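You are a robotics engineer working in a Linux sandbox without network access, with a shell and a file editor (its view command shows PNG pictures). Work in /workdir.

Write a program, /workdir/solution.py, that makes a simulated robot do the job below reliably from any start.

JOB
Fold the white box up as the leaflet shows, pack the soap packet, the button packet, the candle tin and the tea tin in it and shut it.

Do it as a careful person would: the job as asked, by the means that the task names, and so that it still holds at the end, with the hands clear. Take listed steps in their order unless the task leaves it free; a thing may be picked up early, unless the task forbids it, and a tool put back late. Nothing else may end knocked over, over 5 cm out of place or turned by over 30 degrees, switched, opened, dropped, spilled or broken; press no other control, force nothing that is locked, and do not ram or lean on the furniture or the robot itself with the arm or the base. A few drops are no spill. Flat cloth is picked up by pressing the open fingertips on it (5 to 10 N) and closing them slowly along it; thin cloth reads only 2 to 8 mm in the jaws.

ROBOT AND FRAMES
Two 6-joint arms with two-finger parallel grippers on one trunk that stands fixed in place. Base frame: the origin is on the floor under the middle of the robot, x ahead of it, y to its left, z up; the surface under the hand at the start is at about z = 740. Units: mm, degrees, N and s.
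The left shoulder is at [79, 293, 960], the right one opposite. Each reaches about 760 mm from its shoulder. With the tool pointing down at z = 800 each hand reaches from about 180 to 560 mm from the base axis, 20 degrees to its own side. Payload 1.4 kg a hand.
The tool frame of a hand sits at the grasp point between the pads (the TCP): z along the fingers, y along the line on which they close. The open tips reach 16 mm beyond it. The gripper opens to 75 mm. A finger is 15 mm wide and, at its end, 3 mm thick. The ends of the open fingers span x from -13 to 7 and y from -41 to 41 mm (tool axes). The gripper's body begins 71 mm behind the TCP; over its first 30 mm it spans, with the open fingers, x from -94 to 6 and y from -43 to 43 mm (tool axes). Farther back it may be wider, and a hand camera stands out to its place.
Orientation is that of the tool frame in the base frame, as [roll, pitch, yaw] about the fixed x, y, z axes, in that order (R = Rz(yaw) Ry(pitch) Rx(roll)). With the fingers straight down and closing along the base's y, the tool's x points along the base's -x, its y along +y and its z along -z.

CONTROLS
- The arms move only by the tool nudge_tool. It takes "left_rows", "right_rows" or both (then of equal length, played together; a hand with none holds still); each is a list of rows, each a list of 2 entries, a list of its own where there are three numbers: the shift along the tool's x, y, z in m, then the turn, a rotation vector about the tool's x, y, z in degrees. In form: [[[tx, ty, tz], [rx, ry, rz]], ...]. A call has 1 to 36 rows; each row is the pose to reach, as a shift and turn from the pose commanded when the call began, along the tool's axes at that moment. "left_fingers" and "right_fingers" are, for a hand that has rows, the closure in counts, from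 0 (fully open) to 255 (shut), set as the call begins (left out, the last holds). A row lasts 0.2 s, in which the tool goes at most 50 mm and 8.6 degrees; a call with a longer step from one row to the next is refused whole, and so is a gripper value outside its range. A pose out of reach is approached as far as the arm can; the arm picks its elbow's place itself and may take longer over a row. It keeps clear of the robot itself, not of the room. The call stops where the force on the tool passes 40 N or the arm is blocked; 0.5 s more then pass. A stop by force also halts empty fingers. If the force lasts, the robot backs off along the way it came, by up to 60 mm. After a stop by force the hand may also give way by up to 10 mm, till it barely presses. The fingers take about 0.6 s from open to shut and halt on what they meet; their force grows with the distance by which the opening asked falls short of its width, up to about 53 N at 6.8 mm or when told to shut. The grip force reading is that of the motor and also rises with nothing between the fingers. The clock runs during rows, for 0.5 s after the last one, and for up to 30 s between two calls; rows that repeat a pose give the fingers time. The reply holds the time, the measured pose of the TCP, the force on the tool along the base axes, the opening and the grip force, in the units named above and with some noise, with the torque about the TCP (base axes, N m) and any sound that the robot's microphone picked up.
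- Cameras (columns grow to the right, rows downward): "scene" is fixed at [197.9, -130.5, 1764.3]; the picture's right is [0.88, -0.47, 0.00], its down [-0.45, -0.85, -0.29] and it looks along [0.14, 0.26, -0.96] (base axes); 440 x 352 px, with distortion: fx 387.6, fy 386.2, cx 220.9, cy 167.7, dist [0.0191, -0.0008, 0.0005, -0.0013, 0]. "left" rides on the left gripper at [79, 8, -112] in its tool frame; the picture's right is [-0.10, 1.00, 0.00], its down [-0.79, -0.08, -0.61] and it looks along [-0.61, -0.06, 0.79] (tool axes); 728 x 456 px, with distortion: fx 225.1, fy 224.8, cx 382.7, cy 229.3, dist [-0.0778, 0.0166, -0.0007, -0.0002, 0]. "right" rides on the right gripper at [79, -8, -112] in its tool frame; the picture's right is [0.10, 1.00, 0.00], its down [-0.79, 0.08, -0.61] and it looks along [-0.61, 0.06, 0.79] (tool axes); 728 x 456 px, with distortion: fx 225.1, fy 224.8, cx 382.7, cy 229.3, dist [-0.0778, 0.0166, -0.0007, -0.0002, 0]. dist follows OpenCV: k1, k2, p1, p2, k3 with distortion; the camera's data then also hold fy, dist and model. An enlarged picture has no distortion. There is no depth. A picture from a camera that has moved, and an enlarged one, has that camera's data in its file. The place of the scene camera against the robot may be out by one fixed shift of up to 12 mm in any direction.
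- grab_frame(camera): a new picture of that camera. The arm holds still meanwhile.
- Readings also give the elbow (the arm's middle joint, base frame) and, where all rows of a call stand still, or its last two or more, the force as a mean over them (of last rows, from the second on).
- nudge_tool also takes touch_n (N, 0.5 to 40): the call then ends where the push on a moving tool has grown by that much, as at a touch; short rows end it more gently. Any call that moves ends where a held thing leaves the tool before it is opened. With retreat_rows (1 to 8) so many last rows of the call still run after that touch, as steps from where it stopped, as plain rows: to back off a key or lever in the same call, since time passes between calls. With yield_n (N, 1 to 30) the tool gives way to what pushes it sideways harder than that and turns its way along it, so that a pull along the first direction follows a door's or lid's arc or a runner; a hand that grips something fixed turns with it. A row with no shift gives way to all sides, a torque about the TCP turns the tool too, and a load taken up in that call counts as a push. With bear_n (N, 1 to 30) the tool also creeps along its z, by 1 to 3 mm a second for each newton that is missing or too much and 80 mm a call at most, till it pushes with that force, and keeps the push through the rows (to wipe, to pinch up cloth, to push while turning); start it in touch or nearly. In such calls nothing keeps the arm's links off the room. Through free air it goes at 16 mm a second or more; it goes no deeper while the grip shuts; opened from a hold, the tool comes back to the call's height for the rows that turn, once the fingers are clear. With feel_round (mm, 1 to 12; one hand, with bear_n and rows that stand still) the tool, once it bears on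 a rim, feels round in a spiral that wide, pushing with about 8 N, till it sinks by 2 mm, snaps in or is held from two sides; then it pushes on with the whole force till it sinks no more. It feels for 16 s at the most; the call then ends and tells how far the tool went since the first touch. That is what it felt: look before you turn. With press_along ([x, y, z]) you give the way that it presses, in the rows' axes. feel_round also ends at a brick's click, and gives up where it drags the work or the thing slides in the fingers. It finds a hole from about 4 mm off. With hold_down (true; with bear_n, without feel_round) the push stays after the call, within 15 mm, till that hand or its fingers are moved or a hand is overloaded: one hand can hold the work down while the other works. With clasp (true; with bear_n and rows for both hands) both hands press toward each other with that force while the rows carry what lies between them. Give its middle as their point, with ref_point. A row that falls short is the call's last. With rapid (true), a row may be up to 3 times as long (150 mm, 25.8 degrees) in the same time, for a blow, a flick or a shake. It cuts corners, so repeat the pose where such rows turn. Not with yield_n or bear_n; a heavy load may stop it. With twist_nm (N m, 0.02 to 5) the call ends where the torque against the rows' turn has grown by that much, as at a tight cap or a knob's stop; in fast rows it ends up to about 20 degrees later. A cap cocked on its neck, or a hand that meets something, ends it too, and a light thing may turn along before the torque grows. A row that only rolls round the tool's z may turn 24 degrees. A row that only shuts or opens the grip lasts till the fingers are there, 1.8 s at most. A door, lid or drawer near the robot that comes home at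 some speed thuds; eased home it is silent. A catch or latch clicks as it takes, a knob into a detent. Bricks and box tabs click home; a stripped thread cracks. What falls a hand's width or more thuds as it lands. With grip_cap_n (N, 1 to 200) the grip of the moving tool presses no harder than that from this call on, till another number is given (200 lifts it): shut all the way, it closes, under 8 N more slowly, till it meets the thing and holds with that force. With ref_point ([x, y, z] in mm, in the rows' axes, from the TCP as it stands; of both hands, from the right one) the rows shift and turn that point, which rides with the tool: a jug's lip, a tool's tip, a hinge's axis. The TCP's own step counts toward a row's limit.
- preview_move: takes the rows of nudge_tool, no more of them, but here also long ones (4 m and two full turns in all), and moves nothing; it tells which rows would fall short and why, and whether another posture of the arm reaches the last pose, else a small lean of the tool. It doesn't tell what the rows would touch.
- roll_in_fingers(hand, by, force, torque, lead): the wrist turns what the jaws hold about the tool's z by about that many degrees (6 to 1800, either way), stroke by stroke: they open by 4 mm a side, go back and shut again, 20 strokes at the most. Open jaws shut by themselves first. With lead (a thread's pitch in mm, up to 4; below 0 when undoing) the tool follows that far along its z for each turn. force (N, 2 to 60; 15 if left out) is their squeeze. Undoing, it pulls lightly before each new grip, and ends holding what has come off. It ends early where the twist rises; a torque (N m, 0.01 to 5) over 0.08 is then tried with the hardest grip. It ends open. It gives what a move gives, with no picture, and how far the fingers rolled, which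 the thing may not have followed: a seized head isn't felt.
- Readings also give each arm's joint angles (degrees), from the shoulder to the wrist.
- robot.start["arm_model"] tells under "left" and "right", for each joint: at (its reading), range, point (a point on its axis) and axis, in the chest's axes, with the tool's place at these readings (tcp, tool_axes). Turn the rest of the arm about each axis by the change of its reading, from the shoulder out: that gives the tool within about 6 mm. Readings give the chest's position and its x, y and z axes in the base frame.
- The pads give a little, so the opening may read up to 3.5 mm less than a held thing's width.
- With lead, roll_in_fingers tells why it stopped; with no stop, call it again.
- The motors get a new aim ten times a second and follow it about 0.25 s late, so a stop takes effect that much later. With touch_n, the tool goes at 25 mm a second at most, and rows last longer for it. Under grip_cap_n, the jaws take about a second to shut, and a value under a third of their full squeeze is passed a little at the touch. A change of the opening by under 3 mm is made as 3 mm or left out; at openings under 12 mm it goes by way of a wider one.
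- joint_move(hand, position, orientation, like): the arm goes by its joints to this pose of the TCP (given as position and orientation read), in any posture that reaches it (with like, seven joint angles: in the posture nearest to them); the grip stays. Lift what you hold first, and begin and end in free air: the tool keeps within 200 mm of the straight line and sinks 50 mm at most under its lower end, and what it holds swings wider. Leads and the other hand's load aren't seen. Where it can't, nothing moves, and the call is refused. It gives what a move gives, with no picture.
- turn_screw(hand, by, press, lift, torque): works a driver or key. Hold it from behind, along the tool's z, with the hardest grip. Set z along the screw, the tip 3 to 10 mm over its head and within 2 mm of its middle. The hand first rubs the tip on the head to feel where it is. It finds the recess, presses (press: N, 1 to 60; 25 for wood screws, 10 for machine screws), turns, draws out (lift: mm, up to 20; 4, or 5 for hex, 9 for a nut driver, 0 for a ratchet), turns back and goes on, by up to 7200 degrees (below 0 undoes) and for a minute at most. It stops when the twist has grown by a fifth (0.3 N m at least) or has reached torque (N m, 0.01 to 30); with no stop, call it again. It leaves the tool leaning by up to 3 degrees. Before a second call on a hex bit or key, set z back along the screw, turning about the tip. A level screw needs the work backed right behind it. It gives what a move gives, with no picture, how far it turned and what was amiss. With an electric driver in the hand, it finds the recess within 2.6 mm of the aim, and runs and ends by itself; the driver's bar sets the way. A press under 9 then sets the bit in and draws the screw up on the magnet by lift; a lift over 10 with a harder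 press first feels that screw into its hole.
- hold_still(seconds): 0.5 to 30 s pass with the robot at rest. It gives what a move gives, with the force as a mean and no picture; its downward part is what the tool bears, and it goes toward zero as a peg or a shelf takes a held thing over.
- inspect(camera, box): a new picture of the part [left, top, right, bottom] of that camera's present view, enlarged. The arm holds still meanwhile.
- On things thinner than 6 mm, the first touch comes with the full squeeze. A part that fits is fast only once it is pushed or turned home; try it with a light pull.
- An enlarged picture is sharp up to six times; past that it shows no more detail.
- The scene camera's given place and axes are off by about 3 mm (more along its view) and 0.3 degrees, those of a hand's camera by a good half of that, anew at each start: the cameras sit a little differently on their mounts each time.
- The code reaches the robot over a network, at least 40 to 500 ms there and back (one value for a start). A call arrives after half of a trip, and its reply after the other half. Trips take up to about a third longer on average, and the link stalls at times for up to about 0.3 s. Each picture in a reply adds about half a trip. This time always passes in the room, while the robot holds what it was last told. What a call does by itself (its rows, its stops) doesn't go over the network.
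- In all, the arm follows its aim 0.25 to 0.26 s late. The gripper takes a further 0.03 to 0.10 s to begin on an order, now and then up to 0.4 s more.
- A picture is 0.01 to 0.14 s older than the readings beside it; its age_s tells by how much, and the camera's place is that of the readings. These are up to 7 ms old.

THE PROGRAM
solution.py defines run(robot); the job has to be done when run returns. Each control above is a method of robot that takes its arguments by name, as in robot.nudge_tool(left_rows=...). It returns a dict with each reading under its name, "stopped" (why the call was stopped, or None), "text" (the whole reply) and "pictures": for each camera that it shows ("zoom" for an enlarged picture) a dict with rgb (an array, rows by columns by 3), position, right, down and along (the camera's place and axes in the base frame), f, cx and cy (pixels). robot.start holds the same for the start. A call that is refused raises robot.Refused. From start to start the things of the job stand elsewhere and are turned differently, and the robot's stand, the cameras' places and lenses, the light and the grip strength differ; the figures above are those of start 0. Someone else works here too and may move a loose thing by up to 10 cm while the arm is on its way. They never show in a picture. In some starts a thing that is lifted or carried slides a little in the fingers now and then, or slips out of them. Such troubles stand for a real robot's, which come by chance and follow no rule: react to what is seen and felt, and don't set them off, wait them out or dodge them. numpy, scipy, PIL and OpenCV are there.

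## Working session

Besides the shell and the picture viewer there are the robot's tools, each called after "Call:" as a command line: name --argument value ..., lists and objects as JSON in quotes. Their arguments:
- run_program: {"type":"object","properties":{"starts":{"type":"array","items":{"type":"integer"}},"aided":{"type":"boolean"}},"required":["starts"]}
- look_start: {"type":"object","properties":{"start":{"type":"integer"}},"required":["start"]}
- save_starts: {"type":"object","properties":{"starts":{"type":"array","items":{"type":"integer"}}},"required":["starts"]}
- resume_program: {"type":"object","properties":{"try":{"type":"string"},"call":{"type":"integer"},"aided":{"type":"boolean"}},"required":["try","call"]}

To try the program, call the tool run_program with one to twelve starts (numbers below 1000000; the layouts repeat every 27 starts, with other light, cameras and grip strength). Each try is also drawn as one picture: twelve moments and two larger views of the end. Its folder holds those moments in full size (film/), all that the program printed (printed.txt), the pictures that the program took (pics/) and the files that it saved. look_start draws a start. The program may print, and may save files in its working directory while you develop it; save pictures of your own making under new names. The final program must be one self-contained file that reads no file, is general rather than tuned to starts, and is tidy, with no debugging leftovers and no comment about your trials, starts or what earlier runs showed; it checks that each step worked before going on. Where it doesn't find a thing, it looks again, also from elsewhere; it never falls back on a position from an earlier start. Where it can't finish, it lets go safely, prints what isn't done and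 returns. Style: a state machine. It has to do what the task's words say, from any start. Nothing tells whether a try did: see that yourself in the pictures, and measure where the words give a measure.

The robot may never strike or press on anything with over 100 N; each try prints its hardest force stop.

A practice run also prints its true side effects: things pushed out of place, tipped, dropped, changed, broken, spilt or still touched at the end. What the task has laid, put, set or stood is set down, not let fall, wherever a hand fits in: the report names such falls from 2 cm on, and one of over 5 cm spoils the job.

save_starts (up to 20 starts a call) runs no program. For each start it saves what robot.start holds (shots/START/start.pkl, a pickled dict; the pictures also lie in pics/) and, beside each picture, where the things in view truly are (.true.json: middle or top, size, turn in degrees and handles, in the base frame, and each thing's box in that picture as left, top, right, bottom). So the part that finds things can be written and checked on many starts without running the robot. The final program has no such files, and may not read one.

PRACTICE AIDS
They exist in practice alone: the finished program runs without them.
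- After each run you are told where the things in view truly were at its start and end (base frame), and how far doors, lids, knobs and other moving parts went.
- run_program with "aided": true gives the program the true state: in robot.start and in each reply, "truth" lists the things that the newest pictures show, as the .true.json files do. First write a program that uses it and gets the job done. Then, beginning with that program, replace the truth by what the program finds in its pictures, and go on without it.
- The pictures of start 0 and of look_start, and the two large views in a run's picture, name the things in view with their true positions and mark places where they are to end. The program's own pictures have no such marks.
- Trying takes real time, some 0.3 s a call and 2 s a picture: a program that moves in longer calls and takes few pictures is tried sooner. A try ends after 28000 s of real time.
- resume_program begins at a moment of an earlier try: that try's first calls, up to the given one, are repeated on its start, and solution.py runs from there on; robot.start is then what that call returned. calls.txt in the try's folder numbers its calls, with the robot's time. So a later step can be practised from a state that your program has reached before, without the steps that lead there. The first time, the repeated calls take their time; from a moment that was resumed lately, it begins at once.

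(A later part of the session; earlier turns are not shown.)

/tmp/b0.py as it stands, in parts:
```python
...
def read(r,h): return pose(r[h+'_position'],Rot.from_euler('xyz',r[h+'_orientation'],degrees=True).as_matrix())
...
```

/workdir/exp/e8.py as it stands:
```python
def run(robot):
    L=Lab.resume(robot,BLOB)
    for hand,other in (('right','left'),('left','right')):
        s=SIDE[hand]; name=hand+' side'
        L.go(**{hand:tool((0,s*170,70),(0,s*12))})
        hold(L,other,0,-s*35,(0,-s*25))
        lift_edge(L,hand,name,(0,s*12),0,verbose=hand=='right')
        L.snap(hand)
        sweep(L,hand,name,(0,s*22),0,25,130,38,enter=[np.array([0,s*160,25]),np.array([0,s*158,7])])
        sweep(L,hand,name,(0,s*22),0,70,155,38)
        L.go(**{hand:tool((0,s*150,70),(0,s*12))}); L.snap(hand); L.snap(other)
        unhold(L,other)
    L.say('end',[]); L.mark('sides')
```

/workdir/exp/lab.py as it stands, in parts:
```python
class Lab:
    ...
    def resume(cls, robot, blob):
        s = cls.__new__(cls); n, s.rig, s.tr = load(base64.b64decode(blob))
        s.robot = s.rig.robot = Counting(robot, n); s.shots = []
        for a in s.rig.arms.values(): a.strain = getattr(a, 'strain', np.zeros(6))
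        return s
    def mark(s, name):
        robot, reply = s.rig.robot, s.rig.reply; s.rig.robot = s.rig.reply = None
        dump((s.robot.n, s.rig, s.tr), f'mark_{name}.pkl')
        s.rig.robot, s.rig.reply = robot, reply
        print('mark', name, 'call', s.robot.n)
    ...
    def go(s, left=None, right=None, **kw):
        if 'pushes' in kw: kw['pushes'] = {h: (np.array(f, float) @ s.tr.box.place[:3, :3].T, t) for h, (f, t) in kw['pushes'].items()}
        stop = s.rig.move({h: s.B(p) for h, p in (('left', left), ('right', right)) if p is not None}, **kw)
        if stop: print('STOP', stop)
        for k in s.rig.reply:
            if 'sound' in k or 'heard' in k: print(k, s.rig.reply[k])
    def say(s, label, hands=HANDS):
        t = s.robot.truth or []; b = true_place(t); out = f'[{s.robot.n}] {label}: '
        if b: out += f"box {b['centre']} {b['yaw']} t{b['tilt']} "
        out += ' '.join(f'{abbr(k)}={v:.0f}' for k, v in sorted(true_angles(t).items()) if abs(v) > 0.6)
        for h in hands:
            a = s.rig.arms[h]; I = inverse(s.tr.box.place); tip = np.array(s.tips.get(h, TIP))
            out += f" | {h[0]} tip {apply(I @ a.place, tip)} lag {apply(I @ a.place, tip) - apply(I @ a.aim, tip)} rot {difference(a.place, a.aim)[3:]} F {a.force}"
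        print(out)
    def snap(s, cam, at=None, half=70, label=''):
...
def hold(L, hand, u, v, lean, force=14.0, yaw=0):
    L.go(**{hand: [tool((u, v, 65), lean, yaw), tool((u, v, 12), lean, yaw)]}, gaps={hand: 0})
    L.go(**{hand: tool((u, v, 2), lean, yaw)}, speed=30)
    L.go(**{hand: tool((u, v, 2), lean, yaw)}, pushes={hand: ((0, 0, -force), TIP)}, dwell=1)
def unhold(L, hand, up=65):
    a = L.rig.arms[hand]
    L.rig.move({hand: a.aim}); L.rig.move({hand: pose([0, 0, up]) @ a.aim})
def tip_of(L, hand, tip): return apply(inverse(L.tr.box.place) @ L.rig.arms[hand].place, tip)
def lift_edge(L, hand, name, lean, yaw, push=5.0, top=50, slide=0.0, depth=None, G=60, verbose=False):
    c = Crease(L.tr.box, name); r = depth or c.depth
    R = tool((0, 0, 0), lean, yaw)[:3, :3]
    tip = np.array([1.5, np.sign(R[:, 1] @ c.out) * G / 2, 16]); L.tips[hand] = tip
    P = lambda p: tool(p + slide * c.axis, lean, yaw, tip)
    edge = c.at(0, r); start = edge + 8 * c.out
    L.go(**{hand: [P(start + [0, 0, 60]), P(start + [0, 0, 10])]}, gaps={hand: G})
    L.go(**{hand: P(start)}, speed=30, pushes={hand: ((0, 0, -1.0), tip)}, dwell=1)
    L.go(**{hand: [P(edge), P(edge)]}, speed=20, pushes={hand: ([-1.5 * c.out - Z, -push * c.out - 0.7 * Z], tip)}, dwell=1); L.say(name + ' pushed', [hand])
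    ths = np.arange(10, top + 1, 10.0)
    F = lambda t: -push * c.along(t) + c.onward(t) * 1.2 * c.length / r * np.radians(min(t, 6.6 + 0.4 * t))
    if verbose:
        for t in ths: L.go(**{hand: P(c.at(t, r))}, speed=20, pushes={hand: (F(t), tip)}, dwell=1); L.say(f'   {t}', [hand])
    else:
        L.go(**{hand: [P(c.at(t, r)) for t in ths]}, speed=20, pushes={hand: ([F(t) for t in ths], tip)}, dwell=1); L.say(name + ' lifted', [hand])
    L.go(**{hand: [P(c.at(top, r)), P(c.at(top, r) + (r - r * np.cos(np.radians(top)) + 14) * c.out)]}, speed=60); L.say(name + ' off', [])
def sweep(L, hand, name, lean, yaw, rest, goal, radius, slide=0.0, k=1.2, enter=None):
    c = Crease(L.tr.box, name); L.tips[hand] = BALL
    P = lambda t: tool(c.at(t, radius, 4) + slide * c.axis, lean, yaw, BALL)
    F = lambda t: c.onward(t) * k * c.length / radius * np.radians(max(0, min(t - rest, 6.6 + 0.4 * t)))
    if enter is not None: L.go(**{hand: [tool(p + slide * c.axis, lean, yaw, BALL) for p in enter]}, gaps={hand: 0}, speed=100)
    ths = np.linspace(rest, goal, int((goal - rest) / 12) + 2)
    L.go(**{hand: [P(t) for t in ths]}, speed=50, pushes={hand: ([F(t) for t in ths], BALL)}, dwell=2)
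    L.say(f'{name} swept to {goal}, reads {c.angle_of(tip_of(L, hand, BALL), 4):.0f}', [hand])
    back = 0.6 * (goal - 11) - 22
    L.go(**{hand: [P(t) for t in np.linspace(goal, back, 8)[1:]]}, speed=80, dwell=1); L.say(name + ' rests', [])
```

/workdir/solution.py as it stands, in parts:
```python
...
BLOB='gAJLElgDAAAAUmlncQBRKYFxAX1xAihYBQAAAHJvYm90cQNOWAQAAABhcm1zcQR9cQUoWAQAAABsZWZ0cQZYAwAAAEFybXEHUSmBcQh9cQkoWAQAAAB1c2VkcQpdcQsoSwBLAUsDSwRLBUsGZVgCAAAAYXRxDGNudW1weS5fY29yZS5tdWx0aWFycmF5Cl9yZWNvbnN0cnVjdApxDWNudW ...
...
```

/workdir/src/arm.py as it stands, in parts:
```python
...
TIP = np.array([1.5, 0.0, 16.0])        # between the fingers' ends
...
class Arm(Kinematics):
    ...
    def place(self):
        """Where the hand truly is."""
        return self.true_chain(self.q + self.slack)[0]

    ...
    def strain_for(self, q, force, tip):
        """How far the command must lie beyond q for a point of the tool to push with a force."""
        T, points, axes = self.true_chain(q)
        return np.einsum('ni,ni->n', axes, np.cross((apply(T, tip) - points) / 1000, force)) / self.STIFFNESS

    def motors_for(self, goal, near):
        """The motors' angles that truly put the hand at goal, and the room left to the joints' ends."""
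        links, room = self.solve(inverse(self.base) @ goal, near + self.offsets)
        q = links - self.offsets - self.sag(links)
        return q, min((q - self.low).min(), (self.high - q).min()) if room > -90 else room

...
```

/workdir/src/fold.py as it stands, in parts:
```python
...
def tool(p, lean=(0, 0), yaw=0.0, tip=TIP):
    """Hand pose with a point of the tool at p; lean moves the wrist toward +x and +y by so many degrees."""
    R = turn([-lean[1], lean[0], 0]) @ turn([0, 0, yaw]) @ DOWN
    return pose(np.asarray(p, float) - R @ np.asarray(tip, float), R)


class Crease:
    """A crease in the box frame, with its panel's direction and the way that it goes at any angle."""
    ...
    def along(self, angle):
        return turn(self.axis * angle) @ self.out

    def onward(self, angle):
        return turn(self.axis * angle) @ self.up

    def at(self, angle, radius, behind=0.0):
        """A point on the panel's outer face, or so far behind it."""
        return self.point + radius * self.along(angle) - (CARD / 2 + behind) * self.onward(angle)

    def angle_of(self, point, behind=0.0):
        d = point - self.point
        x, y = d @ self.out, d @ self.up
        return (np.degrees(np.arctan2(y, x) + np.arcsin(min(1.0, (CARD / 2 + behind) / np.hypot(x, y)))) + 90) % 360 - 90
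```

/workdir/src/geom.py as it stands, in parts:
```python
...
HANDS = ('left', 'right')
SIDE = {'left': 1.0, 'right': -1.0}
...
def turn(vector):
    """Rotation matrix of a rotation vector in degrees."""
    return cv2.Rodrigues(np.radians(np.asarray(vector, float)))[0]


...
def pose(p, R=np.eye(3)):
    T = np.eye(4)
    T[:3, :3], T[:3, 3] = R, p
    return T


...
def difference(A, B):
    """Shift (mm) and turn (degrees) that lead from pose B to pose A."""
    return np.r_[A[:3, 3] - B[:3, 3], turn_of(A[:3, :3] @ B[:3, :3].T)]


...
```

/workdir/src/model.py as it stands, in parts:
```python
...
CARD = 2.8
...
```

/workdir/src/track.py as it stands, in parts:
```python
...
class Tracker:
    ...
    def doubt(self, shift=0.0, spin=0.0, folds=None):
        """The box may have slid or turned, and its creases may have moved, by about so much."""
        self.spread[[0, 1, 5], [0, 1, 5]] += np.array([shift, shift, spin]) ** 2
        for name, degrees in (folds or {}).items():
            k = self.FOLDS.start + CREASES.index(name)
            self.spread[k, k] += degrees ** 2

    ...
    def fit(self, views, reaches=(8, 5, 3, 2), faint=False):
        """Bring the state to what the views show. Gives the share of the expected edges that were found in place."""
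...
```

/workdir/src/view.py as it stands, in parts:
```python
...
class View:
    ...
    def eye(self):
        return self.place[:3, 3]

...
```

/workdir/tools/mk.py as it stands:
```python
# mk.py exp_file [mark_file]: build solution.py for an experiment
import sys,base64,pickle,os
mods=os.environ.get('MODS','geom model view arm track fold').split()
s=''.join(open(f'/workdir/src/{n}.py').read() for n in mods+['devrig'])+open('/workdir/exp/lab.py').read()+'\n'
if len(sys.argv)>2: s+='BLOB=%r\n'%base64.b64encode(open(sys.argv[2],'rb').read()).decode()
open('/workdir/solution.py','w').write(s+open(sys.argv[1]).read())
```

Call:
resume_program --try "014_start20" --call 18 --aided true

```text
start 20: the program ran to its end; ended at 99 s after 44 calls; force stops 0; side effects: none; picture: runs/017_start20/film.png
truly, at the start (base frame, mm): white box middle [367.0, -48.0, 741.0], turned -92.0 degrees; soap packet middle [405.0, 237.0, 749.0], turned 151.0 degrees; white box inside top [369.0, -48.0, 743.0], turned -92.0 degrees; button packet middle [279.0, -283.0, 749.0], turned 14.0 degrees; candle tin middle [323.0, 162.0, 750.0], turned -76.0 degrees; tea tin middle [466.0, -270.0, 750.0], turned -94.0 degrees; white box left front ear middle [277.0, 75.0, 741.0], turned to -0.0 degrees (shut 90.0, open 0.0); white box right side middle [363.0, -168.0, 741.0], turned to 0.0 degrees (shut 90.0, open 0.0); white box left side middle [372.0, 72.0, 741.0], turned to 0.0 degrees (shut 90.0, open 0.0); white box right front ear middle [268.0, -165.0, 741.0], turned to -0.0 degrees (shut 90.0, open 0.0); white box right back ear middle [455.0, -171.0, 741.0], turned to 0.0 degrees (shut 90.0, open 0.0); white box front wall middle [275.0, -45.0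, 741.0], turned to -0.0 degrees (shut 90.0, open 0.0); white box left back ear middle [464.0, 68.0, 741.0], turned to 0.0 degrees (shut 90.0, open 0.0); white box wall top middle [248.0, -44.0, 741.0], turned to -0.0 degrees (shut 90.0, open 0.0); white box inner wall middle [221.0, -43.0, 741.0], turned to -0.0 degrees (shut 90.0, open 0.0); white box back wall middle [460.0, -52.0, 741.0], turned to -0.0 degrees (shut 90.0, open 0.0)
truly, at the end (base frame, mm): white box middle [367.0, -48.0, 742.0], turned -92.0 degrees; soap packet middle [405.0, 237.0, 749.0], turned 151.0 degrees; white box inside top [369.0, -48.0, 743.0], turned -92.0 degrees; button packet middle [279.0, -283.0, 749.0], turned 14.0 degrees; candle tin middle [323.0, 162.0, 750.0], turned -76.0 degrees; tea tin middle [466.0, -270.0, 750.0], turned -94.0 degrees; white box left side middle [372.0, 72.0, 742.0], turned to 0.0 degrees (shut 90.0, open 0.0); white box right side middle [363.0, -168.0, 742.0], turned to 0.0 degrees (shut 90.0, open 0.0); white box back wall middle [460.0, -52.0, 742.0], turned to -0.0 degrees (shut 90.0, open 0.0); white box left back ear middle [464.0, 68.0, 742.0], turned to 0.0 degrees (shut 90.0, open 0.0); white box left front ear middle [277.0, 75.0, 742.0], turned to 0.0 degrees (shut 90.0, open 0.0); white box front wall middle [275.0, -45.0, 742.0], turned to 0.0 degrees (shut 90.0, open 0.0); white box right back ear middle [455.0, -171.0, 742.0], turned to 0.0 degrees (shut 90.0, open 0.0); white box right front ear middle [268.0, -165.0, 742.0], turned to 0.0 degrees (shut 90.0, open 0.0); white box wall top middle [248.0, -44.0, 742.0], turned to -0.0 degrees (shut 90.0, open 0.0); white box inner wall middle [221.0, -43.0, 742.0], turned to -0.0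 degrees (shut 90.0, open 0.0)
truly, parts that move: white box left front ear turns from 90 (shut) to 0 (open) degrees: -0 at the start, -0 to -0 on the way, 0 at the end; white box right side turns from 90 (shut) to 0 (open) degrees: 0 at the start, 0 to 3.2 on the way, 0 at the end; white box left side turns from 90 (shut) to 0 (open) degrees: 0 at the start, 0 to 0.2 on the way, 0 at the end; white box right front ear turns from 90 (shut) to 0 (open) degrees: -0 at the start, -0 to -0 on the way, 0 at the end; white box right back ear turns from 90 (shut) to 0 (open) degrees: 0 at the start, 0 to 0 on the way, 0 at the end; white box front wall turns from 90 (shut) to 0 (open) degrees: -0 at the start, -0 to -0 on the way, 0 at the end; white box left back ear turns from 90 (shut) to 0 (open) degrees: 0 at the start, 0 to 0 on the way, 0 at the end; white box wall top turns from 90 (shut) to 0 (open) degrees: -0 at the start, -0 to -0 on the way, -0 at the end
[25] right side pushed: box [367.0, -48.0, 741.0] -92.0 t0  | r tip [   0.1 -143.     0.8] lag [0.3 0.9 0.8] rot [ 0.5 -0.1 -0.5] F [-2.3 -6.3  1.9]
[26]    10.0: box [367.0, -48.0, 741.0] -92.0 t0 RS=3 | r tip [   0.5 -142.8    4.1] lag [ 0.7  0.6 -4.1] rot [ 0.3  0.1 -0.4] F [-0.5 -5.7 -1.8]
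[27]    20.0: box [367.0, -48.0, 741.0] -92.0 t0  | r tip [  -1.8 -134.3   10.3] lag [-1.6  7.2 -6. ] rot [ 1.7  0.3 -0.2] F [ 0.1 -0.5 -0.7]
[28]    30.0: box [367.0, -48.0, 741.0] -92.0 t0  | r tip [   4.5 -117.3   22.5] lag [ 4.7 21.  -1.3] rot [ 4.4 -1.  -0.1] F [-0.1 -0.5 -0.3]
[29]    40.0: box [367.0, -48.0, 741.0] -92.0 t0  | r tip [   3.1 -113.    28.7] lag [ 3.3 20.7 -2.1] rot [ 4.3 -0.6 -0. ] F [ 1.4 -0.3 -0.4]
[30]    50.0: box [367.0, -48.0, 741.0] -92.0 t0  | r tip [   1.3 -109.4   32.3] lag [ 1.5 18.7 -4.4] rot [ 4.3 -0.2 -0. ] F [-0.8 -1.3 -0.9]
[31] right side off: box [367.0, -48.0, 741.0] -92.0 t0 
[34] right side swept to 130, reads 138: box [367.0, -48.0, 741.0] -92.0 t0  | r tip [ -1.7 -68.7  34.1] lag [-1.5  7.6  0.2] rot [ 2.1 -0.1  0.3] F [-2.2 -0.3  0.7]
[35] right side rests: box [367.0, -48.0, 741.0] -92.0 t0 
[36] right side swept to 155, reads 164: box [367.0, -48.0, 741.0] -92.0 t0  | r tip [ -2.9 -64.   16.4] lag [-2.7  0.4 -5.9] rot [-0.1  0.1  0.4] F [-1.6 -0.6  0.7]
[37] right side rests: box [367.0, -48.0, 741.0] -92.0 t0 
[49] left side pushed: box [367.0, -48.0, 741.0] -92.0 t0  | l tip [ -0.3 141.1   1.8] lag [-0.4 -2.7  1.8] rot [-0.7  0.   0.3] F [ 1.5  4.2 -0.3]
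[50] left side lifted: box [367.0, -48.0, 741.0] -92.0 t0  | l tip [  2.3 107.9  31. ] lag [  2.2 -20.   -5.8] rot [-4.1 -0.5 -0.1] F [-0.9  0.5 -1.1]
[51] left side off: box [367.0, -48.0, 741.0] -92.0 t0 
[54] left side swept to 130, reads 140: box [367.0, -48.0, 741.0] -92.0 t0  | l tip [-1.8 66.4 33.6] lag [-2.  -9.8 -0.4] rot [-1.9 -0.1 -0.6] F [-0.9  0.1  0.2]
[55] left side rests: box [367.0, -48.0, 741.0] -92.0 t0 
[56] left side swept to 155, reads 168: box [367.0, -48.0, 741.0] -92.0 t0  | l tip [-4.7 66.2 13.6] lag [-4.8  1.9 -8.8] rot [ 0.5  0.5 -0.3] F [-0.6  0.8  0.5]
[57] left side rests: box [367.0, -48.0, 741.0] -92.0 t0 
[62] end: box [367.0, -48.0, 742.0] -92.0 t0 
mark sides call 62
```

```bash
cd /workdir; python3 - <<'EOF'
s=open('src/arm.py').read()
s=s.replace("""    def motors_for(""",'''    def push(self, tip=TIP):
        """The force with which a point of the tool pushes, from how far the joints lag behind their command."""
        slopes = np.array([self.strain_for(self.q, axis, tip) for axis in np.eye(3)]).T
        return np.linalg.lstsq(slopes, self.told_q - self.q, rcond=None)[0]

    def motors_for(''',1)
open('src/arm.py','w').write(s)
s=open('exp/lab.py').read()
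s=s.replace("""rot {difference(a.place, a.aim)[3:]} F {a.force}\"""","""push {I[:3, :3] @ a.push(tip)} F {-a.force}\"""")
a=s.index('def lift_edge'); b=s.index('def sweep')
s=s[:a]+'''def lift_edge(L, hand, name, lean, yaw, push=10.0, top=50, slide=0.0, depth=None, G=60, verbose=False, T=3.0):
    c = Crease(L.tr.box, name); r = depth or c.depth
    R = tool((0, 0, 0), lean, yaw)[:3, :3]
    tip = np.array([1.5, np.sign(R[:, 1] @ c.out) * G / 2, 16]); L.tips[hand] = tip
    off = np.zeros(3)
    P = lambda p: tool(p + slide * c.axis + off, lean, yaw, tip)
    edge = c.at(0, r); start = edge + 8 * c.out
    L.go(**{hand: [P(start + [0, 0, 60]), P(start + [0, 0, 10])]}, gaps={hand: G})
    L.go(**{hand: P(start)}, speed=30, pushes={hand: ((0, 0, -3.0), tip)}, dwell=1); L.say(name + ' down', [hand])
    off[2] = tip_of(L, hand, tip)[2]
    L.go(**{hand: [P(edge), P(edge)]}, speed=20, pushes={hand: ([-2.5 * c.out - 2 * Z, -push * c.out - 1.0 * Z], tip)}, dwell=1); L.say(name + ' pushed', [hand])
    off = tip_of(L, hand, tip) - edge - slide * c.axis
    ths = np.array([3, 6, 10, 15, 20, 30, 40, 50, 60.0]); ths = ths[ths <= top]
    F = lambda t: -push * np.interp(t, [20, 50], [1, 0.6]) * c.along(t) + c.onward(t) * T * min(1, 0.4 + t / 15)
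    if verbose:
        for t in ths:
            L.go(**{hand: P(c.at(t, r))}, speed=20, pushes={hand: (F(t), tip)}, dwell=1)
            a = c.angle_of(tip_of(L, hand, tip) - off); f = L.tr.box.place[:3, :3].T @ L.rig.arms[hand].push(tip)
            L.say(f'   {t} reads {a:.0f} ax {-f @ c.along(a):.1f} tr {f @ c.onward(a):.1f}', [hand])
    else:
        L.go(**{hand: [P(c.at(t, r)) for t in ths]}, speed=20, pushes={hand: ([F(t) for t in ths], tip)}, dwell=1); L.say(name + ' lifted', [hand])
    L.go(**{hand: [P(c.at(top, r) + 5 * c.along(top)), P(c.at(top, r) + (r - r * np.cos(np.radians(top)) + 14) * c.out)]}, speed=60); L.say(name + ' off', [])
'''+s[b:]
open('exp/lab.py','w').write(s)
EOF
sed -i 's/hold(L,other,0,-s\*35,(0,-s\*25))/hold(L,other,0,-s*35,(0,-s*25),force=22)/' exp/e8.py
python3 tools/mk.py exp/e8.py runs/014_start20/mark_cal.pkl
```

```text
(no output)
```

Call:
resume_program --try "014_start20" --call 18 --aided true

```text
start 20: the program ran to its end; ended at 106 s after 47 calls; force stops 0; side effects: none; picture: runs/018_start20/film.png
truly, at the start (base frame, mm): white box middle [367.0, -48.0, 741.0], turned -92.0 degrees; soap packet middle [405.0, 237.0, 749.0], turned 151.0 degrees; white box inside top [369.0, -48.0, 743.0], turned -92.0 degrees; button packet middle [279.0, -283.0, 749.0], turned 14.0 degrees; candle tin middle [323.0, 162.0, 750.0], turned -76.0 degrees; tea tin middle [466.0, -270.0, 750.0], turned -94.0 degrees; white box left front ear middle [277.0, 75.0, 741.0], turned to -0.0 degrees (shut 90.0, open 0.0); white box right side middle [363.0, -168.0, 741.0], turned to 0.0 degrees (shut 90.0, open 0.0); white box left side middle [372.0, 72.0, 741.0], turned to 0.0 degrees (shut 90.0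, open 0.0); white box right front ear middle [268.0, -165.0, 741.0], turned to -0.0 degrees (shut 90.0, open 0.0); white box right back ear middle [455.0, -171.0, 741.0], turned to 0.0 degrees (shut 90.0, open 0.0); white box front wall middle [275.0, -45.0, 741.0], turned to -0.0 degrees (shut 90.0, open 0.0); white box left back ear middle [464.0, 68.0, 741.0], turned to 0.0 degrees (shut 90.0, open 0.0); white box wall top middle [248.0, -44.0, 741.0], turned to -0.0 degrees (shut 90.0, open 0.0); white box inner wall middle [221.0, -43.0, 741.0], turned to -0.0 degrees (shut 90.0, open 0.0); white box back wall middle [460.0, -52.0, 741.0], turned to -0.0 degrees (shut 90.0, open 0.0)
truly, at the end (base frame, mm): white box middle [367.0, -48.0, 742.0], turned -92.0 degrees; soap packet middle [405.0, 237.0, 749.0], turned 151.0 degrees; white box inside top [369.0, -48.0, 743.0], turned -92.0 degrees; button packet middle [279.0, -283.0, 749.0], turned 14.0 degrees; candle tin middle [323.0, 162.0, 750.0], turned -76.0 degrees; tea tin middle [466.0, -270.0, 750.0], turned -94.0 degrees; white box left side middle [372.0, 72.0, 742.0], turned to 1.0 degrees (shut 90.0, open 0.0); white box right side middle [363.0, -168.0, 742.0], turned to 0.3 degrees (shut 90.0, open 0.0); white box back wall middle [460.0, -51.0, 742.0], turned to 0.0 degrees (shut 90.0, open 0.0); white box left back ear middle [464.0, 69.0, 742.0], turned to 0.0 degrees (shut 90.0, open 0.0); white box front wall middle [275.0, -45.0, 742.0], turned to 0.0 degrees (shut 90.0, open 0.0); white box left front ear middle [277.0, 75.0, 742.0], turned to 0.0 degrees (shut 90.0, open 0.0); white box right back ear middle [455.0, -171.0, 742.0], turned to 0.0 degrees (shut 90.0, open 0.0); white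 box right front ear middle [268.0, -165.0, 742.0], turned to 0.0 degrees (shut 90.0, open 0.0); white box wall top middle [248.0, -44.0, 742.0], turned to -0.0 degrees (shut 90.0, open 0.0); white box inner wall middle [221.0, -43.0, 742.0], turned to -0.0 degrees (shut 90.0, open 0.0)
truly, parts that move: white box left front ear turns from 90 (shut) to 0 (open) degrees: -0 at the start, -0 to -0 on the way, 0 at the end; white box right side turns from 90 (shut) to 0 (open) degrees: 0 at the start, 0 to 12.4 on the way, 0.3 at the end; white box left side turns from 90 (shut) to 0 (open) degrees: 0 at the start, 0 to 1 on the way, 1 at the end; white box right front ear turns from 90 (shut) to 0 (open) degrees: -0 at the start, -0 to -0 on the way, 0 at the end; white box right back ear turns from 90 (shut) to 0 (open) degrees: 0 at the start, 0 to 0 on the way, 0 at the end; white box front wall turns from 90 (shut) to 0 (open) degrees: -0 at the start, -0 to -0 on the way, 0 at the end; white box left back ear turns from 90 (shut) to 0 (open) degrees: 0 at the start, 0 to 0 on the way, 0 at the end; white box wall top turns from 90 (shut) to 0 (open) degrees: -0 at the start, -0 to -0 on the way, -0 at the end
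 -48.0, 741.0] -92.0 t0 RS=9 | r tip [   1.9 -139.9    8.8] lag [ 1.2  0.7 -0.6] push [ 0.2 10.   1.4] F [ 0.3 10.7  1.4]
[29]    15.0 reads 12 ax 9.3 tr 4.0: box [367.0, -48.0, 741.0] -92.0 t0 RS=11 | r tip [   1.7 -139.2   10.5] lag [ 1.   0.6 -3. ] push [0.  9.9 2. ] F [-1.4 10.5  1.8]
[30]    20.0 reads 13 ax 8.8 tr 5.0: box [367.0, -48.0, 741.0] -92.0 t0 RS=12 | r tip [   1.9 -139.    11.6] lag [ 1.1 -0.2 -5.9] push [-0.1  9.7  2.9] F [ 0.1 10.6  1.6]
[31]    30.0 reads 89 ax -0.8 tr 1.1: box [367.0, -48.0, 741.0] -92.0 t0  | r tip [  6.  -95.8  28.5] lag [ 5.3 39.7  3.4] push [0.3 1.1 0.8] F [-0.8  0.4 -0.5]
[32]    40.0 reads 91 ax -1.1 tr -0.2: box [367.0, -48.0, 741.0] -92.0 t0  | r tip [  6.8 -94.6  33.1] lag [ 6.1 36.3  1.2] push [ 0.1 -0.1  1.1] F [ 0.3 -0.4  0.5]
[33]    50.0 reads 88 ax -1.0 tr -0.3: box [367.0, -48.0, 741.0] -92.0 t0  | r tip [  5.5 -96.2  37.3] lag [ 4.8 29.1 -0.7] push [ 0.1 -0.3  1. ] F [ 0.8 -0.   0.8]
[34] right side off: box [367.0, -48.0, 741.0] -92.0 t0 
[37] right side swept to 130, reads 138: box [367.0, -48.0, 741.0] -92.0 t0  | r tip [ -0.8 -68.2  33.8] lag [-0.6  8.1 -0.1] push [ 0.   0.3 -0.6] F [ 0.3  0.5 -1. ]
[38] right side rests: box [367.0, -48.0, 741.0] -92.0 t0 
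[39] right side swept to 155, reads 160: box [367.0, -48.0, 741.0] -92.0 t0  | r tip [ -2.6 -64.6  18.8] lag [-2.5 -0.2 -3.5] push [-0.1  0.9 -2.2] F [-0.1  1.2 -0.7]
[40] right side rests: box [367.0, -48.0, 741.0] -92.0 t0 
[51] left side down: box [367.0, -48.0, 741.0] -92.0 t0  | l tip [ -1.  154.3   0.9] lag [-1.2  2.5  0.9] push [-0.1 -0.2 -3.3] F [ 0.1  0.3 -5.3]
[52] left side pushed: box [367.0, -48.0, 741.0] -92.0 t0  | l tip [ -1.1 139.7   2.2] lag [-1.2 -4.   1.3] push [ 0.2 -8.9 -1.1] F [  1.9 -11.   -1.1]
[53] left side lifted: box [367.0, -48.0, 741.0] -92.0 t0 LS=1 | l tip [ 4.4 91.2 40.1] lag [  5.4 -32.7   1.2] push [-0.3 -0.3  0. ] F [ 1.  -0.7  0.6]
[54] left side off: box [367.0, -48.0, 741.0] -92.0 t0 LS=1
[57] left side swept to 130, reads 140: box [367.0, -48.0, 741.0] -92.0 t0 LS=1 | l tip [-2.4 66.7 33.4] lag [-2.5 -9.5 -0.6] push [-0.2 -0.  -0.5] F [ 1.8 -0.7 -0.1]
[58] left side rests: box [367.0, -48.0, 741.0] -92.0 t0 LS=1
[59] left side swept to 155, reads 169: box [367.0, -48.0, 741.0] -92.0 t0 LS=1 | l tip [-4.1 64.9 13.2] lag [-4.2  0.6 -9.2] push [-0.1 -0.1 -0.7] F [ 0.6  0.3 -0.6]
[60] left side rests: box [367.0, -48.0, 741.0] -92.0 t0 LS=1
[65] end: box [367.0, -48.0, 742.0] -92.0 t0 LS=1
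mark sides call 65
```

```bash
cd /workdir; head -12 runs/018_start20/printed.txt | cut -c1-220
```

```text
[24] right side down: box [367.0, -48.0, 741.0] -92.0 t0  | r tip [  -0.7 -153.5    0.4] lag [-0.5 -1.7  0.4] push [-0.   0.1 -3.2] F [ 1.1 -0.5 -3. ]
[25] right side pushed: box [367.0, -48.0, 741.0] -92.0 t0  | r tip [   0.9 -141.     1.2] lag [1.1 2.8 0.9] push [-0.   9.  -1.1] F [ 0.1 10.1  0.4]
[26]    3.0 reads 4 ax 9.6 tr 1.2: box [367.0, -48.0, 741.0] -92.0 t0 RS=4 | r tip [   1.7 -140.3    4.8] lag [0.9 0.8 1.2] push [0.3 9.6 0.4] F [-0.  10.4  1. ]
[27]    6.0 reads 6 ax 9.6 tr 2.1: box [367.0, -48.0, 741.0] -92.0 t0 RS=6 | r tip [   2.1 -140.     6.3] lag [1.3 1.  0.2] push [0.3 9.8 1. ] F [-2.7  8.9  1.6]
[28]    10.0 reads 9 ax 9.7 tr 3.0: box [367.0, -48.0, 741.0] -92.0 t0 RS=9 | r tip [   1.9 -139.9    8.8] lag [ 1.2  0.7 -0.6] push [ 0.2 10.   1.4] F [ 0.3 10.7  1.4]
[29]    15.0 reads 12 ax 9.3 tr 4.0: box [367.0, -48.0, 741.0] -92.0 t0 RS=11 | r tip [   1.7 -139.2   10.5] lag [ 1.   0.6 -3. ] push [0.  9.9 2. ] F [-1.4 10.5  1.8]
[30]    20.0 reads 13 ax 8.8 tr 5.0: box [367.0, -48.0, 741.0] -92.0 t0 RS=12 | r tip [   1.9 -139.    11.6] lag [ 1.1 -0.2 -5.9] push [-0.1  9.7  2.9] F [ 0.1 10.6  1.6]
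[31]    30.0 reads 89 ax -0.8 tr 1.1: box [367.0, -48.0, 741.0] -92.0 t0  | r tip [  6.  -95.8  28.5] lag [ 5.3 39.7  3.4] push [0.3 1.1 0.8] F [-0.8  0.4 -0.5]
[32]    40.0 reads 91 ax -1.1 tr -0.2: box [367.0, -48.0, 741.0] -92.0 t0  | r tip [  6.8 -94.6  33.1] lag [ 6.1 36.3  1.2] push [ 0.1 -0.1  1.1] F [ 0.3 -0.4  0.5]
[33]    50.0 reads 88 ax -1.0 tr -0.3: box [367.0, -48.0, 741.0] -92.0 t0  | r tip [  5.5 -96.2  37.3] lag [ 4.8 29.1 -0.7] push [ 0.1 -0.3  1. ] F [ 0.8 -0.   0.8]
[34] right side off: box [367.0, -48.0, 741.0] -92.0 t0 
[37] right side swept to 130, reads 138: box [367.0, -48.0, 741.0] -92.0 t0  | r tip [ -0.8 -68.2  33.8] lag [-0.6  8.1 -0.1] push [ 0.   0.3 -0.6] F [ 0.3  0.5 -1. ]
```

```bash
cd /workdir
cat >> exp/lab.py <<'EOF'
def pry(L, hand, name, pitch=0, flip=1, press=25, squeeze=16, top=35, slide=0.0, depth=None, G=73, verbose=True):
    c = Crease(L.tr.box, name); r = depth or c.depth
    R0 = np.array([np.cross(flip * c.out, -Z), flip * c.out, -Z]).T
    R0 = turn(c.out * pitch) @ R0
    x = 1.5 if abs(pitch) < 3 else (7 if R0[2, 0] < 0 else -4)
    inner = lambda g: np.array([x, -flip * (g / 2 + 1), 16]); outer = lambda g: np.array([x, flip * g / 2, 16])
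    def P(anchor, tilt, g):
        R = turn(c.axis * tilt) @ R0
        return pose(anchor - R @ inner(g), R)
    anchor = c.point + slide * c.axis + (r + 4 - G - 1) * c.out + CARD / 2 * Z
    t0 = -np.degrees(CARD / G) - 0.8
    L.tips[hand] = outer(G)
    L.go(**{hand: [P(anchor + 60 * Z, t0, G), P(anchor + 10 * Z, t0, G)]}, gaps={hand: G})
    L.go(**{hand: P(anchor, t0, G)}, speed=30, pushes={hand: ((0, 0, -6.0), np.array([x, 0, 16]))}, dwell=1); L.say(name + ' down', [hand])
    L.go(**{hand: P(anchor, t0, G - 4)}, speed=30, pushes={hand: ((0, 0, -press), inner(G * 0.8))}, dwell=1); L.say(name + ' pressed', [hand])
    L.go(**{hand: P(anchor, t0, G - 4)}, gaps={hand: G - 16}, grip_cap_n=squeeze, pushes={hand: ((0, 0, -press), inner(G * 0.8))}, dwell=5)
    a = L.rig.arms[hand]; g = a.gap; L.tips[hand] = outer(g); L.say(f"{name} squeezed gap {g} {L.rig.reply[hand + '_finger_force']}", [hand])
    anchor[:2] = tip_of(L, hand, inner(g))[:2]; back = g + 1 - r
    def step(t):
        d = np.array([back + r * np.cos(np.radians(t)), r * np.sin(np.radians(t)) - CARD])
        return P(anchor, np.degrees(np.arctan2(d[1], d[0])), np.hypot(*d) - 1)
    ths = np.arange(5, top + 1, 5.0)
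    for ts in (ths[:, None] if verbose else [ths]):
        L.go(**{hand: [step(t) for t in ts]}, spin=12, pushes={hand: ((0, 0, -press), inner(g * 1.2))}, dwell=1)
        L.tips[hand] = outer(a.gap); L.say(f"   {ts[-1]} gap {a.gap} {L.rig.reply[hand + '_finger_force']} reads {c.angle_of(tip_of(L, hand, outer(a.gap))):.0f} in {tip_of(L, hand, inner(a.gap))}", [hand])
    L.snap(hand)
    L.go(**{hand: step(top)}, gaps={hand: 75}, dwell=2); L.say(name + ' open', [])
    L.go(**{hand: [pose(30 * Z) @ step(top), P(anchor + 60 * Z, 0, G)]}); L.say(name + ' off', [])
EOF
cat > exp/e9.py <<'EOF'
def run(robot):
    L=Lab.resume(robot,BLOB)
    L.go(left=tool((0,170,70),(0,12)),right=tool((0,-150,70)))
    pry(L,'right','right side',flip=-1,top=40)
    L.go(right=tool((0,-190,70),(0,-12)))
    pry(L,'left','left side',flip=1,top=30,verbose=False)
    L.say('end',[]); L.mark('pried')
EOF
python3 tools/mk.py exp/e9.py runs/014_start20/mark_cal.pkl
```

```text
(no output)
```

Call:
resume_program --try "014_start20" --call 18 --aided true

```text
start 20: the program ran to its end; ended at 78 s after 25 calls; force stops 0; side effects: none; picture: runs/019_start20/film.png
truly, at the start (base frame, mm): white box middle [367.0, -48.0, 741.0], turned -92.0 degrees; soap packet middle [405.0, 237.0, 749.0], turned 151.0 degrees; white box inside top [369.0, -48.0, 743.0], turned -92.0 degrees; button packet middle [279.0, -283.0, 749.0], turned 14.0 degrees; candle tin middle [323.0, 162.0, 750.0], turned -76.0 degrees; tea tin middle [466.0, -270.0, 750.0], turned -94.0 degrees; white box left front ear middle [277.0, 75.0, 741.0], turned to -0.0 degrees (shut 90.0, open 0.0); white box right side middle [363.0, -168.0, 741.0], turned to 0.0 degrees (shut 90.0,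 open 0.0); white box left side middle [372.0, 72.0, 741.0], turned to 0.0 degrees (shut 90.0, open 0.0); white box right front ear middle [268.0, -165.0, 741.0], turned to -0.0 degrees (shut 90.0, open 0.0); white box right back ear middle [455.0, -171.0, 741.0], turned to 0.0 degrees (shut 90.0, open 0.0); white box front wall middle [275.0, -45.0, 741.0], turned to -0.0 degrees (shut 90.0, open 0.0); white box left back ear middle [464.0, 68.0, 741.0], turned to 0.0 degrees (shut 90.0, open 0.0); white box wall top middle [248.0, -44.0, 741.0], turned to -0.0 degrees (shut 90.0, open 0.0); white box inner wall middle [221.0, -43.0, 741.0], turned to -0.0 degrees (shut 90.0, open 0.0); white box back wall middle [460.0, -52.0, 741.0], turned to -0.0 degrees (shut 90.0, open 0.0)
truly, at the end (base frame, mm): white box middle [367.0, -47.0, 742.0], turned -92.0 degrees; soap packet middle [405.0, 237.0, 749.0], turned 151.0 degrees; white box inside top [369.0, -47.0, 743.0], turned -92.0 degrees; button packet middle [279.0, -283.0, 749.0], turned 14.0 degrees; candle tin middle [323.0, 162.0, 750.0], turned -76.0 degrees; tea tin middle [466.0, -270.0, 750.0], turned -94.0 degrees; white box left side middle [372.0, 73.0, 745.0], turned to 9.3 degrees (shut 90.0, open 0.0); white box right side middle [363.0, -167.0, 745.0], turned to 8.1 degrees (shut 90.0, open 0.0); white box left front ear middle [277.0, 76.0, 745.0], turned to 0.1 degrees (shut 90.0, open 0.0); white box left back ear middle [464.0, 69.0, 745.0], turned to 0.0 degrees (shut 90.0, open 0.0); white box right back ear middle [455.0, -170.0, 745.0], turned to 0.0 degrees (shut 90.0, open 0.0); white box right front ear middle [268.0, -163.0, 745.0], turned to 0.1 degrees (shut 90.0, open 0.0);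 white box front wall middle [275.0, -43.0, 742.0], turned to 0.1 degrees (shut 90.0, open 0.0); white box back wall middle [460.0, -50.0, 742.0], turned to 0.0 degrees (shut 90.0, open 0.0); white box wall top middle [248.0, -42.0, 742.0], turned to -0.0 degrees (shut 90.0, open 0.0); white box inner wall middle [222.0, -41.0, 742.0], turned to -0.0 degrees (shut 90.0, open 0.0)
truly, parts that move: white box left front ear turns from 90 (shut) to 0 (open) degrees: -0 at the start, -0 to 0.1 on the way, 0.1 at the end; white box right side turns from 90 (shut) to 0 (open) degrees: 0 at the start, 0 to 24 on the way, 8.1 at the end; white box left side turns from 90 (shut) to 0 (open) degrees: 0 at the start, 0 to 28.8 on the way, 9.3 at the end; white box right front ear turns from 90 (shut) to 0 (open) degrees: -0 at the start, -0 to 0.1 on the way, 0.1 at the end; white box right back ear turns from 90 (shut) to 0 (open) degrees: 0 at the start, 0 to 0 on the way, 0 at the end; white box front wall turns from 90 (shut) to 0 (open) degrees: -0 at the start, -0 to 0.1 on the way, 0.1 at the end; white box left back ear turns from 90 (shut) to 0 (open) degrees: 0 at the start, 0 to 0 on the way, 0 at the end; white box wall top turns from 90 (shut) to 0 (open) degrees: -0 at the start, -0 to -0 on the way, -0 at the end
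r tip [  -1.1 -147.6   -0.3] lag [-0.1  0.6 -4.4] push [  0.3  -8.2 -21.1] F [ -0.2   0.5 -25.4]
[25]    10.0 gap 68.0 11.7 reads 5 in [ -0.6 -78.   -0.1]: box [367.0, -50.0, 741.0] -92.0 t0 RS=8 | r tip [  -0.7 -146.8    4.5] lag [ 0.3  0.8 -3.8] push [  0.4  -7.9 -21.5] F [ -0.3   0.1 -23.6]
[26]    15.0 gap 67.6 10.4 reads 9 in [ -0.4 -77.8  -0.1]: box [367.0, -50.0, 741.0] -92.0 t0 RS=13 | r tip [  -0.5 -145.9    8. ] lag [ 0.5  0.9 -4.3] push [  0.5  -7.7 -21.4] F [ -0.5   1.3 -24.1]
[27]    20.0 gap 67.3 15.5 reads 15 in [ -0.1 -77.1   0.1]: box [367.0, -50.0, 741.0] -92.0 t0 RS=18 | r tip [  -0.3 -144.3   12.5] lag [ 0.7  1.4 -3.8] push [  0.5  -7.5 -21.7] F [ -0.    1.  -24.7]
[28]    25.0 gap 66.5 11.5 reads 20 in [  0.1 -77.1   0.1]: box [367.0, -50.0, 741.0] -92.0 t0 RS=24 | r tip [  -0.1 -142.5   16.6] lag [ 0.9  1.5 -3.4] push [  0.5  -7.2 -22. ] F [ -0.1   0.3 -25.5]
[29]    30.0 gap 57.8 0.1 reads 24 in [  1.2 -80.9   0.2]: box [367.0, -50.0, 741.0] -92.0 t0 RS=8 | r tip [   0.3 -136.9   18. ] lag [ 1.2  1.5 -4.5] push [  0.6  -6.6 -21.9] F [  0.4  -1.2 -24.6]
[30]    35.0 gap 57.4 0.1 reads 30 in [  1.3 -80.1   0.4]: box [367.0, -50.0, 741.0] -92.0 t0 RS=8 | r tip [   0.2 -134.6   21.4] lag [ 1.1  1.8 -4.5] push [  0.5  -6.4 -21.9] F [ -0.4  -0.  -25. ]
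[31]    40.0 gap 57.4 0.0 reads 35 in [  1.4 -79.7   0.4]: box [367.0, -50.0, 741.0] -92.0 t0 RS=8 | r tip [   0.2 -132.7   25. ] lag [ 1.1  1.8 -4.1] push [  0.6  -6.2 -22.2] F [ -0.4  -0.6 -24.4]
[33] right side open: box [367.0, -50.0, 741.0] -92.0 t0 RS=8
[34] right side off: box [367.0, -50.0, 742.0] -92.0 t0 RS=8
[37] left side down: box [367.0, -50.0, 742.0] -92.0 t0 RS=8 | l tip [ -2.4 151.7   0.5] lag [-2.5  4.1  1.6] push [-0.1  0.6 -6.4] F [ 1.   0.2 -8. ]
[38] left side pressed: box [367.0, -50.0, 741.0] -92.0 t0 RS=8 | l tip [ -3.3 153.8  -1.1] lag [-3.4  8.2 -0.1] push [ -0.    6.4 -24.3] F [  1.   -2.1 -28.1]
[39] left side squeezed gap 63.1 15.4: box [368.0, -47.0, 741.0] -92.0 t0 RS=8 | l tip [ -4.5 147.2  -1.6] lag [-4.6  6.5 -0.9] push [  0.2   6.  -24.6] F [  0.4  -0.2 -27.3]
[40]    30.0 gap 61.2 9.8 reads 27 in [-2.3 79.9  1.5]: box [368.0, -47.0, 741.0] -92.0 t0 LS=29 RS=8 | l tip [ -2.8 138.7  21.5] lag [ 1.4 -2.4 -2.2] push [  0.3   6.7 -23.4] F [ -0.6  -0.2 -27.2]
[42] left side open: box [368.0, -47.0, 741.0] -92.0 t0 LS=9 RS=8
[43] left side off: box [367.0, -47.0, 742.0] -92.0 t0 LS=9 RS=8
[43] end: box [367.0, -47.0, 742.0] -92.0 t0 LS=9 RS=8
mark pried call 43
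```

```bash
cd /workdir
python3 - <<'EOF'
s=open('/workdir/exp/lab.py').read()
a=s.index('def sweep'); b=s.index('def pry')
s=s[:a]+'''def sweep(L, hand, name, lean, yaw, rest, goal, radius, slide=0.0, enter=True, G=75, step=10, T=2.0, verbose=True, leave=True):
    c = Crease(L.tr.box, name)
    R = tool((0, 0, 0), lean, yaw)[:3, :3]
    tip = np.array([1.5, np.sign(R[:, 1] @ c.out) * (G / 2 + 1.5), 14.5]); L.tips[hand] = tip
    P = lambda p: tool(p + slide * c.axis, lean, yaw, tip)
    A = lambda t: P(c.at(t, radius, 2))
    if enter:
        start = c.point + (c.depth + 10) * c.out
        L.go(**{hand: [P(start + 50 * Z), P(start + 10 * Z)]}, gaps={hand: G})
        L.go(**{hand: P(start + 1.5 * Z)}, speed=30, pushes={hand: ((0, 0, -1.5), tip)}, dwell=1); L.say('down', [hand])
        L.go(**{hand: P(start + 1.5 * Z - 18 * c.out)}, speed=20, pushes={hand: (-2.5 * c.out - 1.0 * Z, tip)}, dwell=1); L.say('in', [hand])
    for t in list(np.arange(rest + step, goal, step)) + [goal, goal]:
        L.go(**{hand: A(t)}, speed=40, pushes={hand: (T * c.onward(t) - (2 if t < 40 else 0) * c.along(t), tip)}, dwell=1)
        a = c.angle_of(tip_of(L, hand, tip), 2); f = L.tr.box.place[:3, :3].T @ L.rig.arms[hand].push(tip); T = f @ c.onward(a)
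        if verbose or t == goal: L.say(f'   {t} reads {a:.0f} r {np.linalg.norm(np.cross(tip_of(L, hand, tip) - c.point, c.axis)):.0f} ax {-f @ c.along(a):.1f} tr {T:.1f}', [])
    if not leave: return
    back = 0.6 * (goal - 11) - 20
    ths = np.arange(goal - 12, back, -12.0)
    for t in ths:
        L.go(**{hand: A(t)}, speed=60, pushes={hand: (0.5 * T * c.onward(t), tip)}, dwell=1)
        a = c.angle_of(tip_of(L, hand, tip), 2); f = L.tr.box.place[:3, :3].T @ L.rig.arms[hand].push(tip); T = f @ c.onward(a)
        if verbose: L.say(f'   back {t} reads {a:.0f} ax {-f @ c.along(a):.1f} tr {T:.1f}', [])
    L.go(**{hand: [A(back), P(c.at(back, radius, 12) + 40 * Z)]}, dwell=1); L.say(name + ' rests', [])
'''+s[b:]
open('/workdir/exp/lab.py','w').write(s)
EOF
cat > exp/e10.py <<'EOF'
def run(robot):
    L=Lab.resume(robot,BLOB)
    L.go(left=tool((0,170,70),(0,12)),right=tool((0,-150,70),(0,-12)))
    L.tr.doubt(3,1,{'left side':8,'right side':8}); print(L.tr.fit([L.snap(h) for h in HANDS]),L.tr.box.place[:3,3],L.tr.box.angles['left side'],L.tr.box.angles['right side'])
    for hand,other in (('right','left'),('left','right')):
        s=SIDE[hand]; name=hand+' side'
        L.go(**{hand:tool((0,s*170,70),(0,s*30))})
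        hold(L,other,0,-s*50,(0,-s*25),force=14)
        sweep(L,hand,name,(0,s*40),0,10,155,39,verbose=hand=='right',step=10 if hand=='right' else 20)
        L.go(**{hand:tool((0,s*150,70),(0,s*12))}); L.snap(hand); L.snap(other)
        unhold(L,other)
    L.say('end',[]); L.mark('sides')
EOF
python3 tools/mk.py exp/e10.py runs/019_start20/mark_pried.pkl
```

```text
(no output)
```

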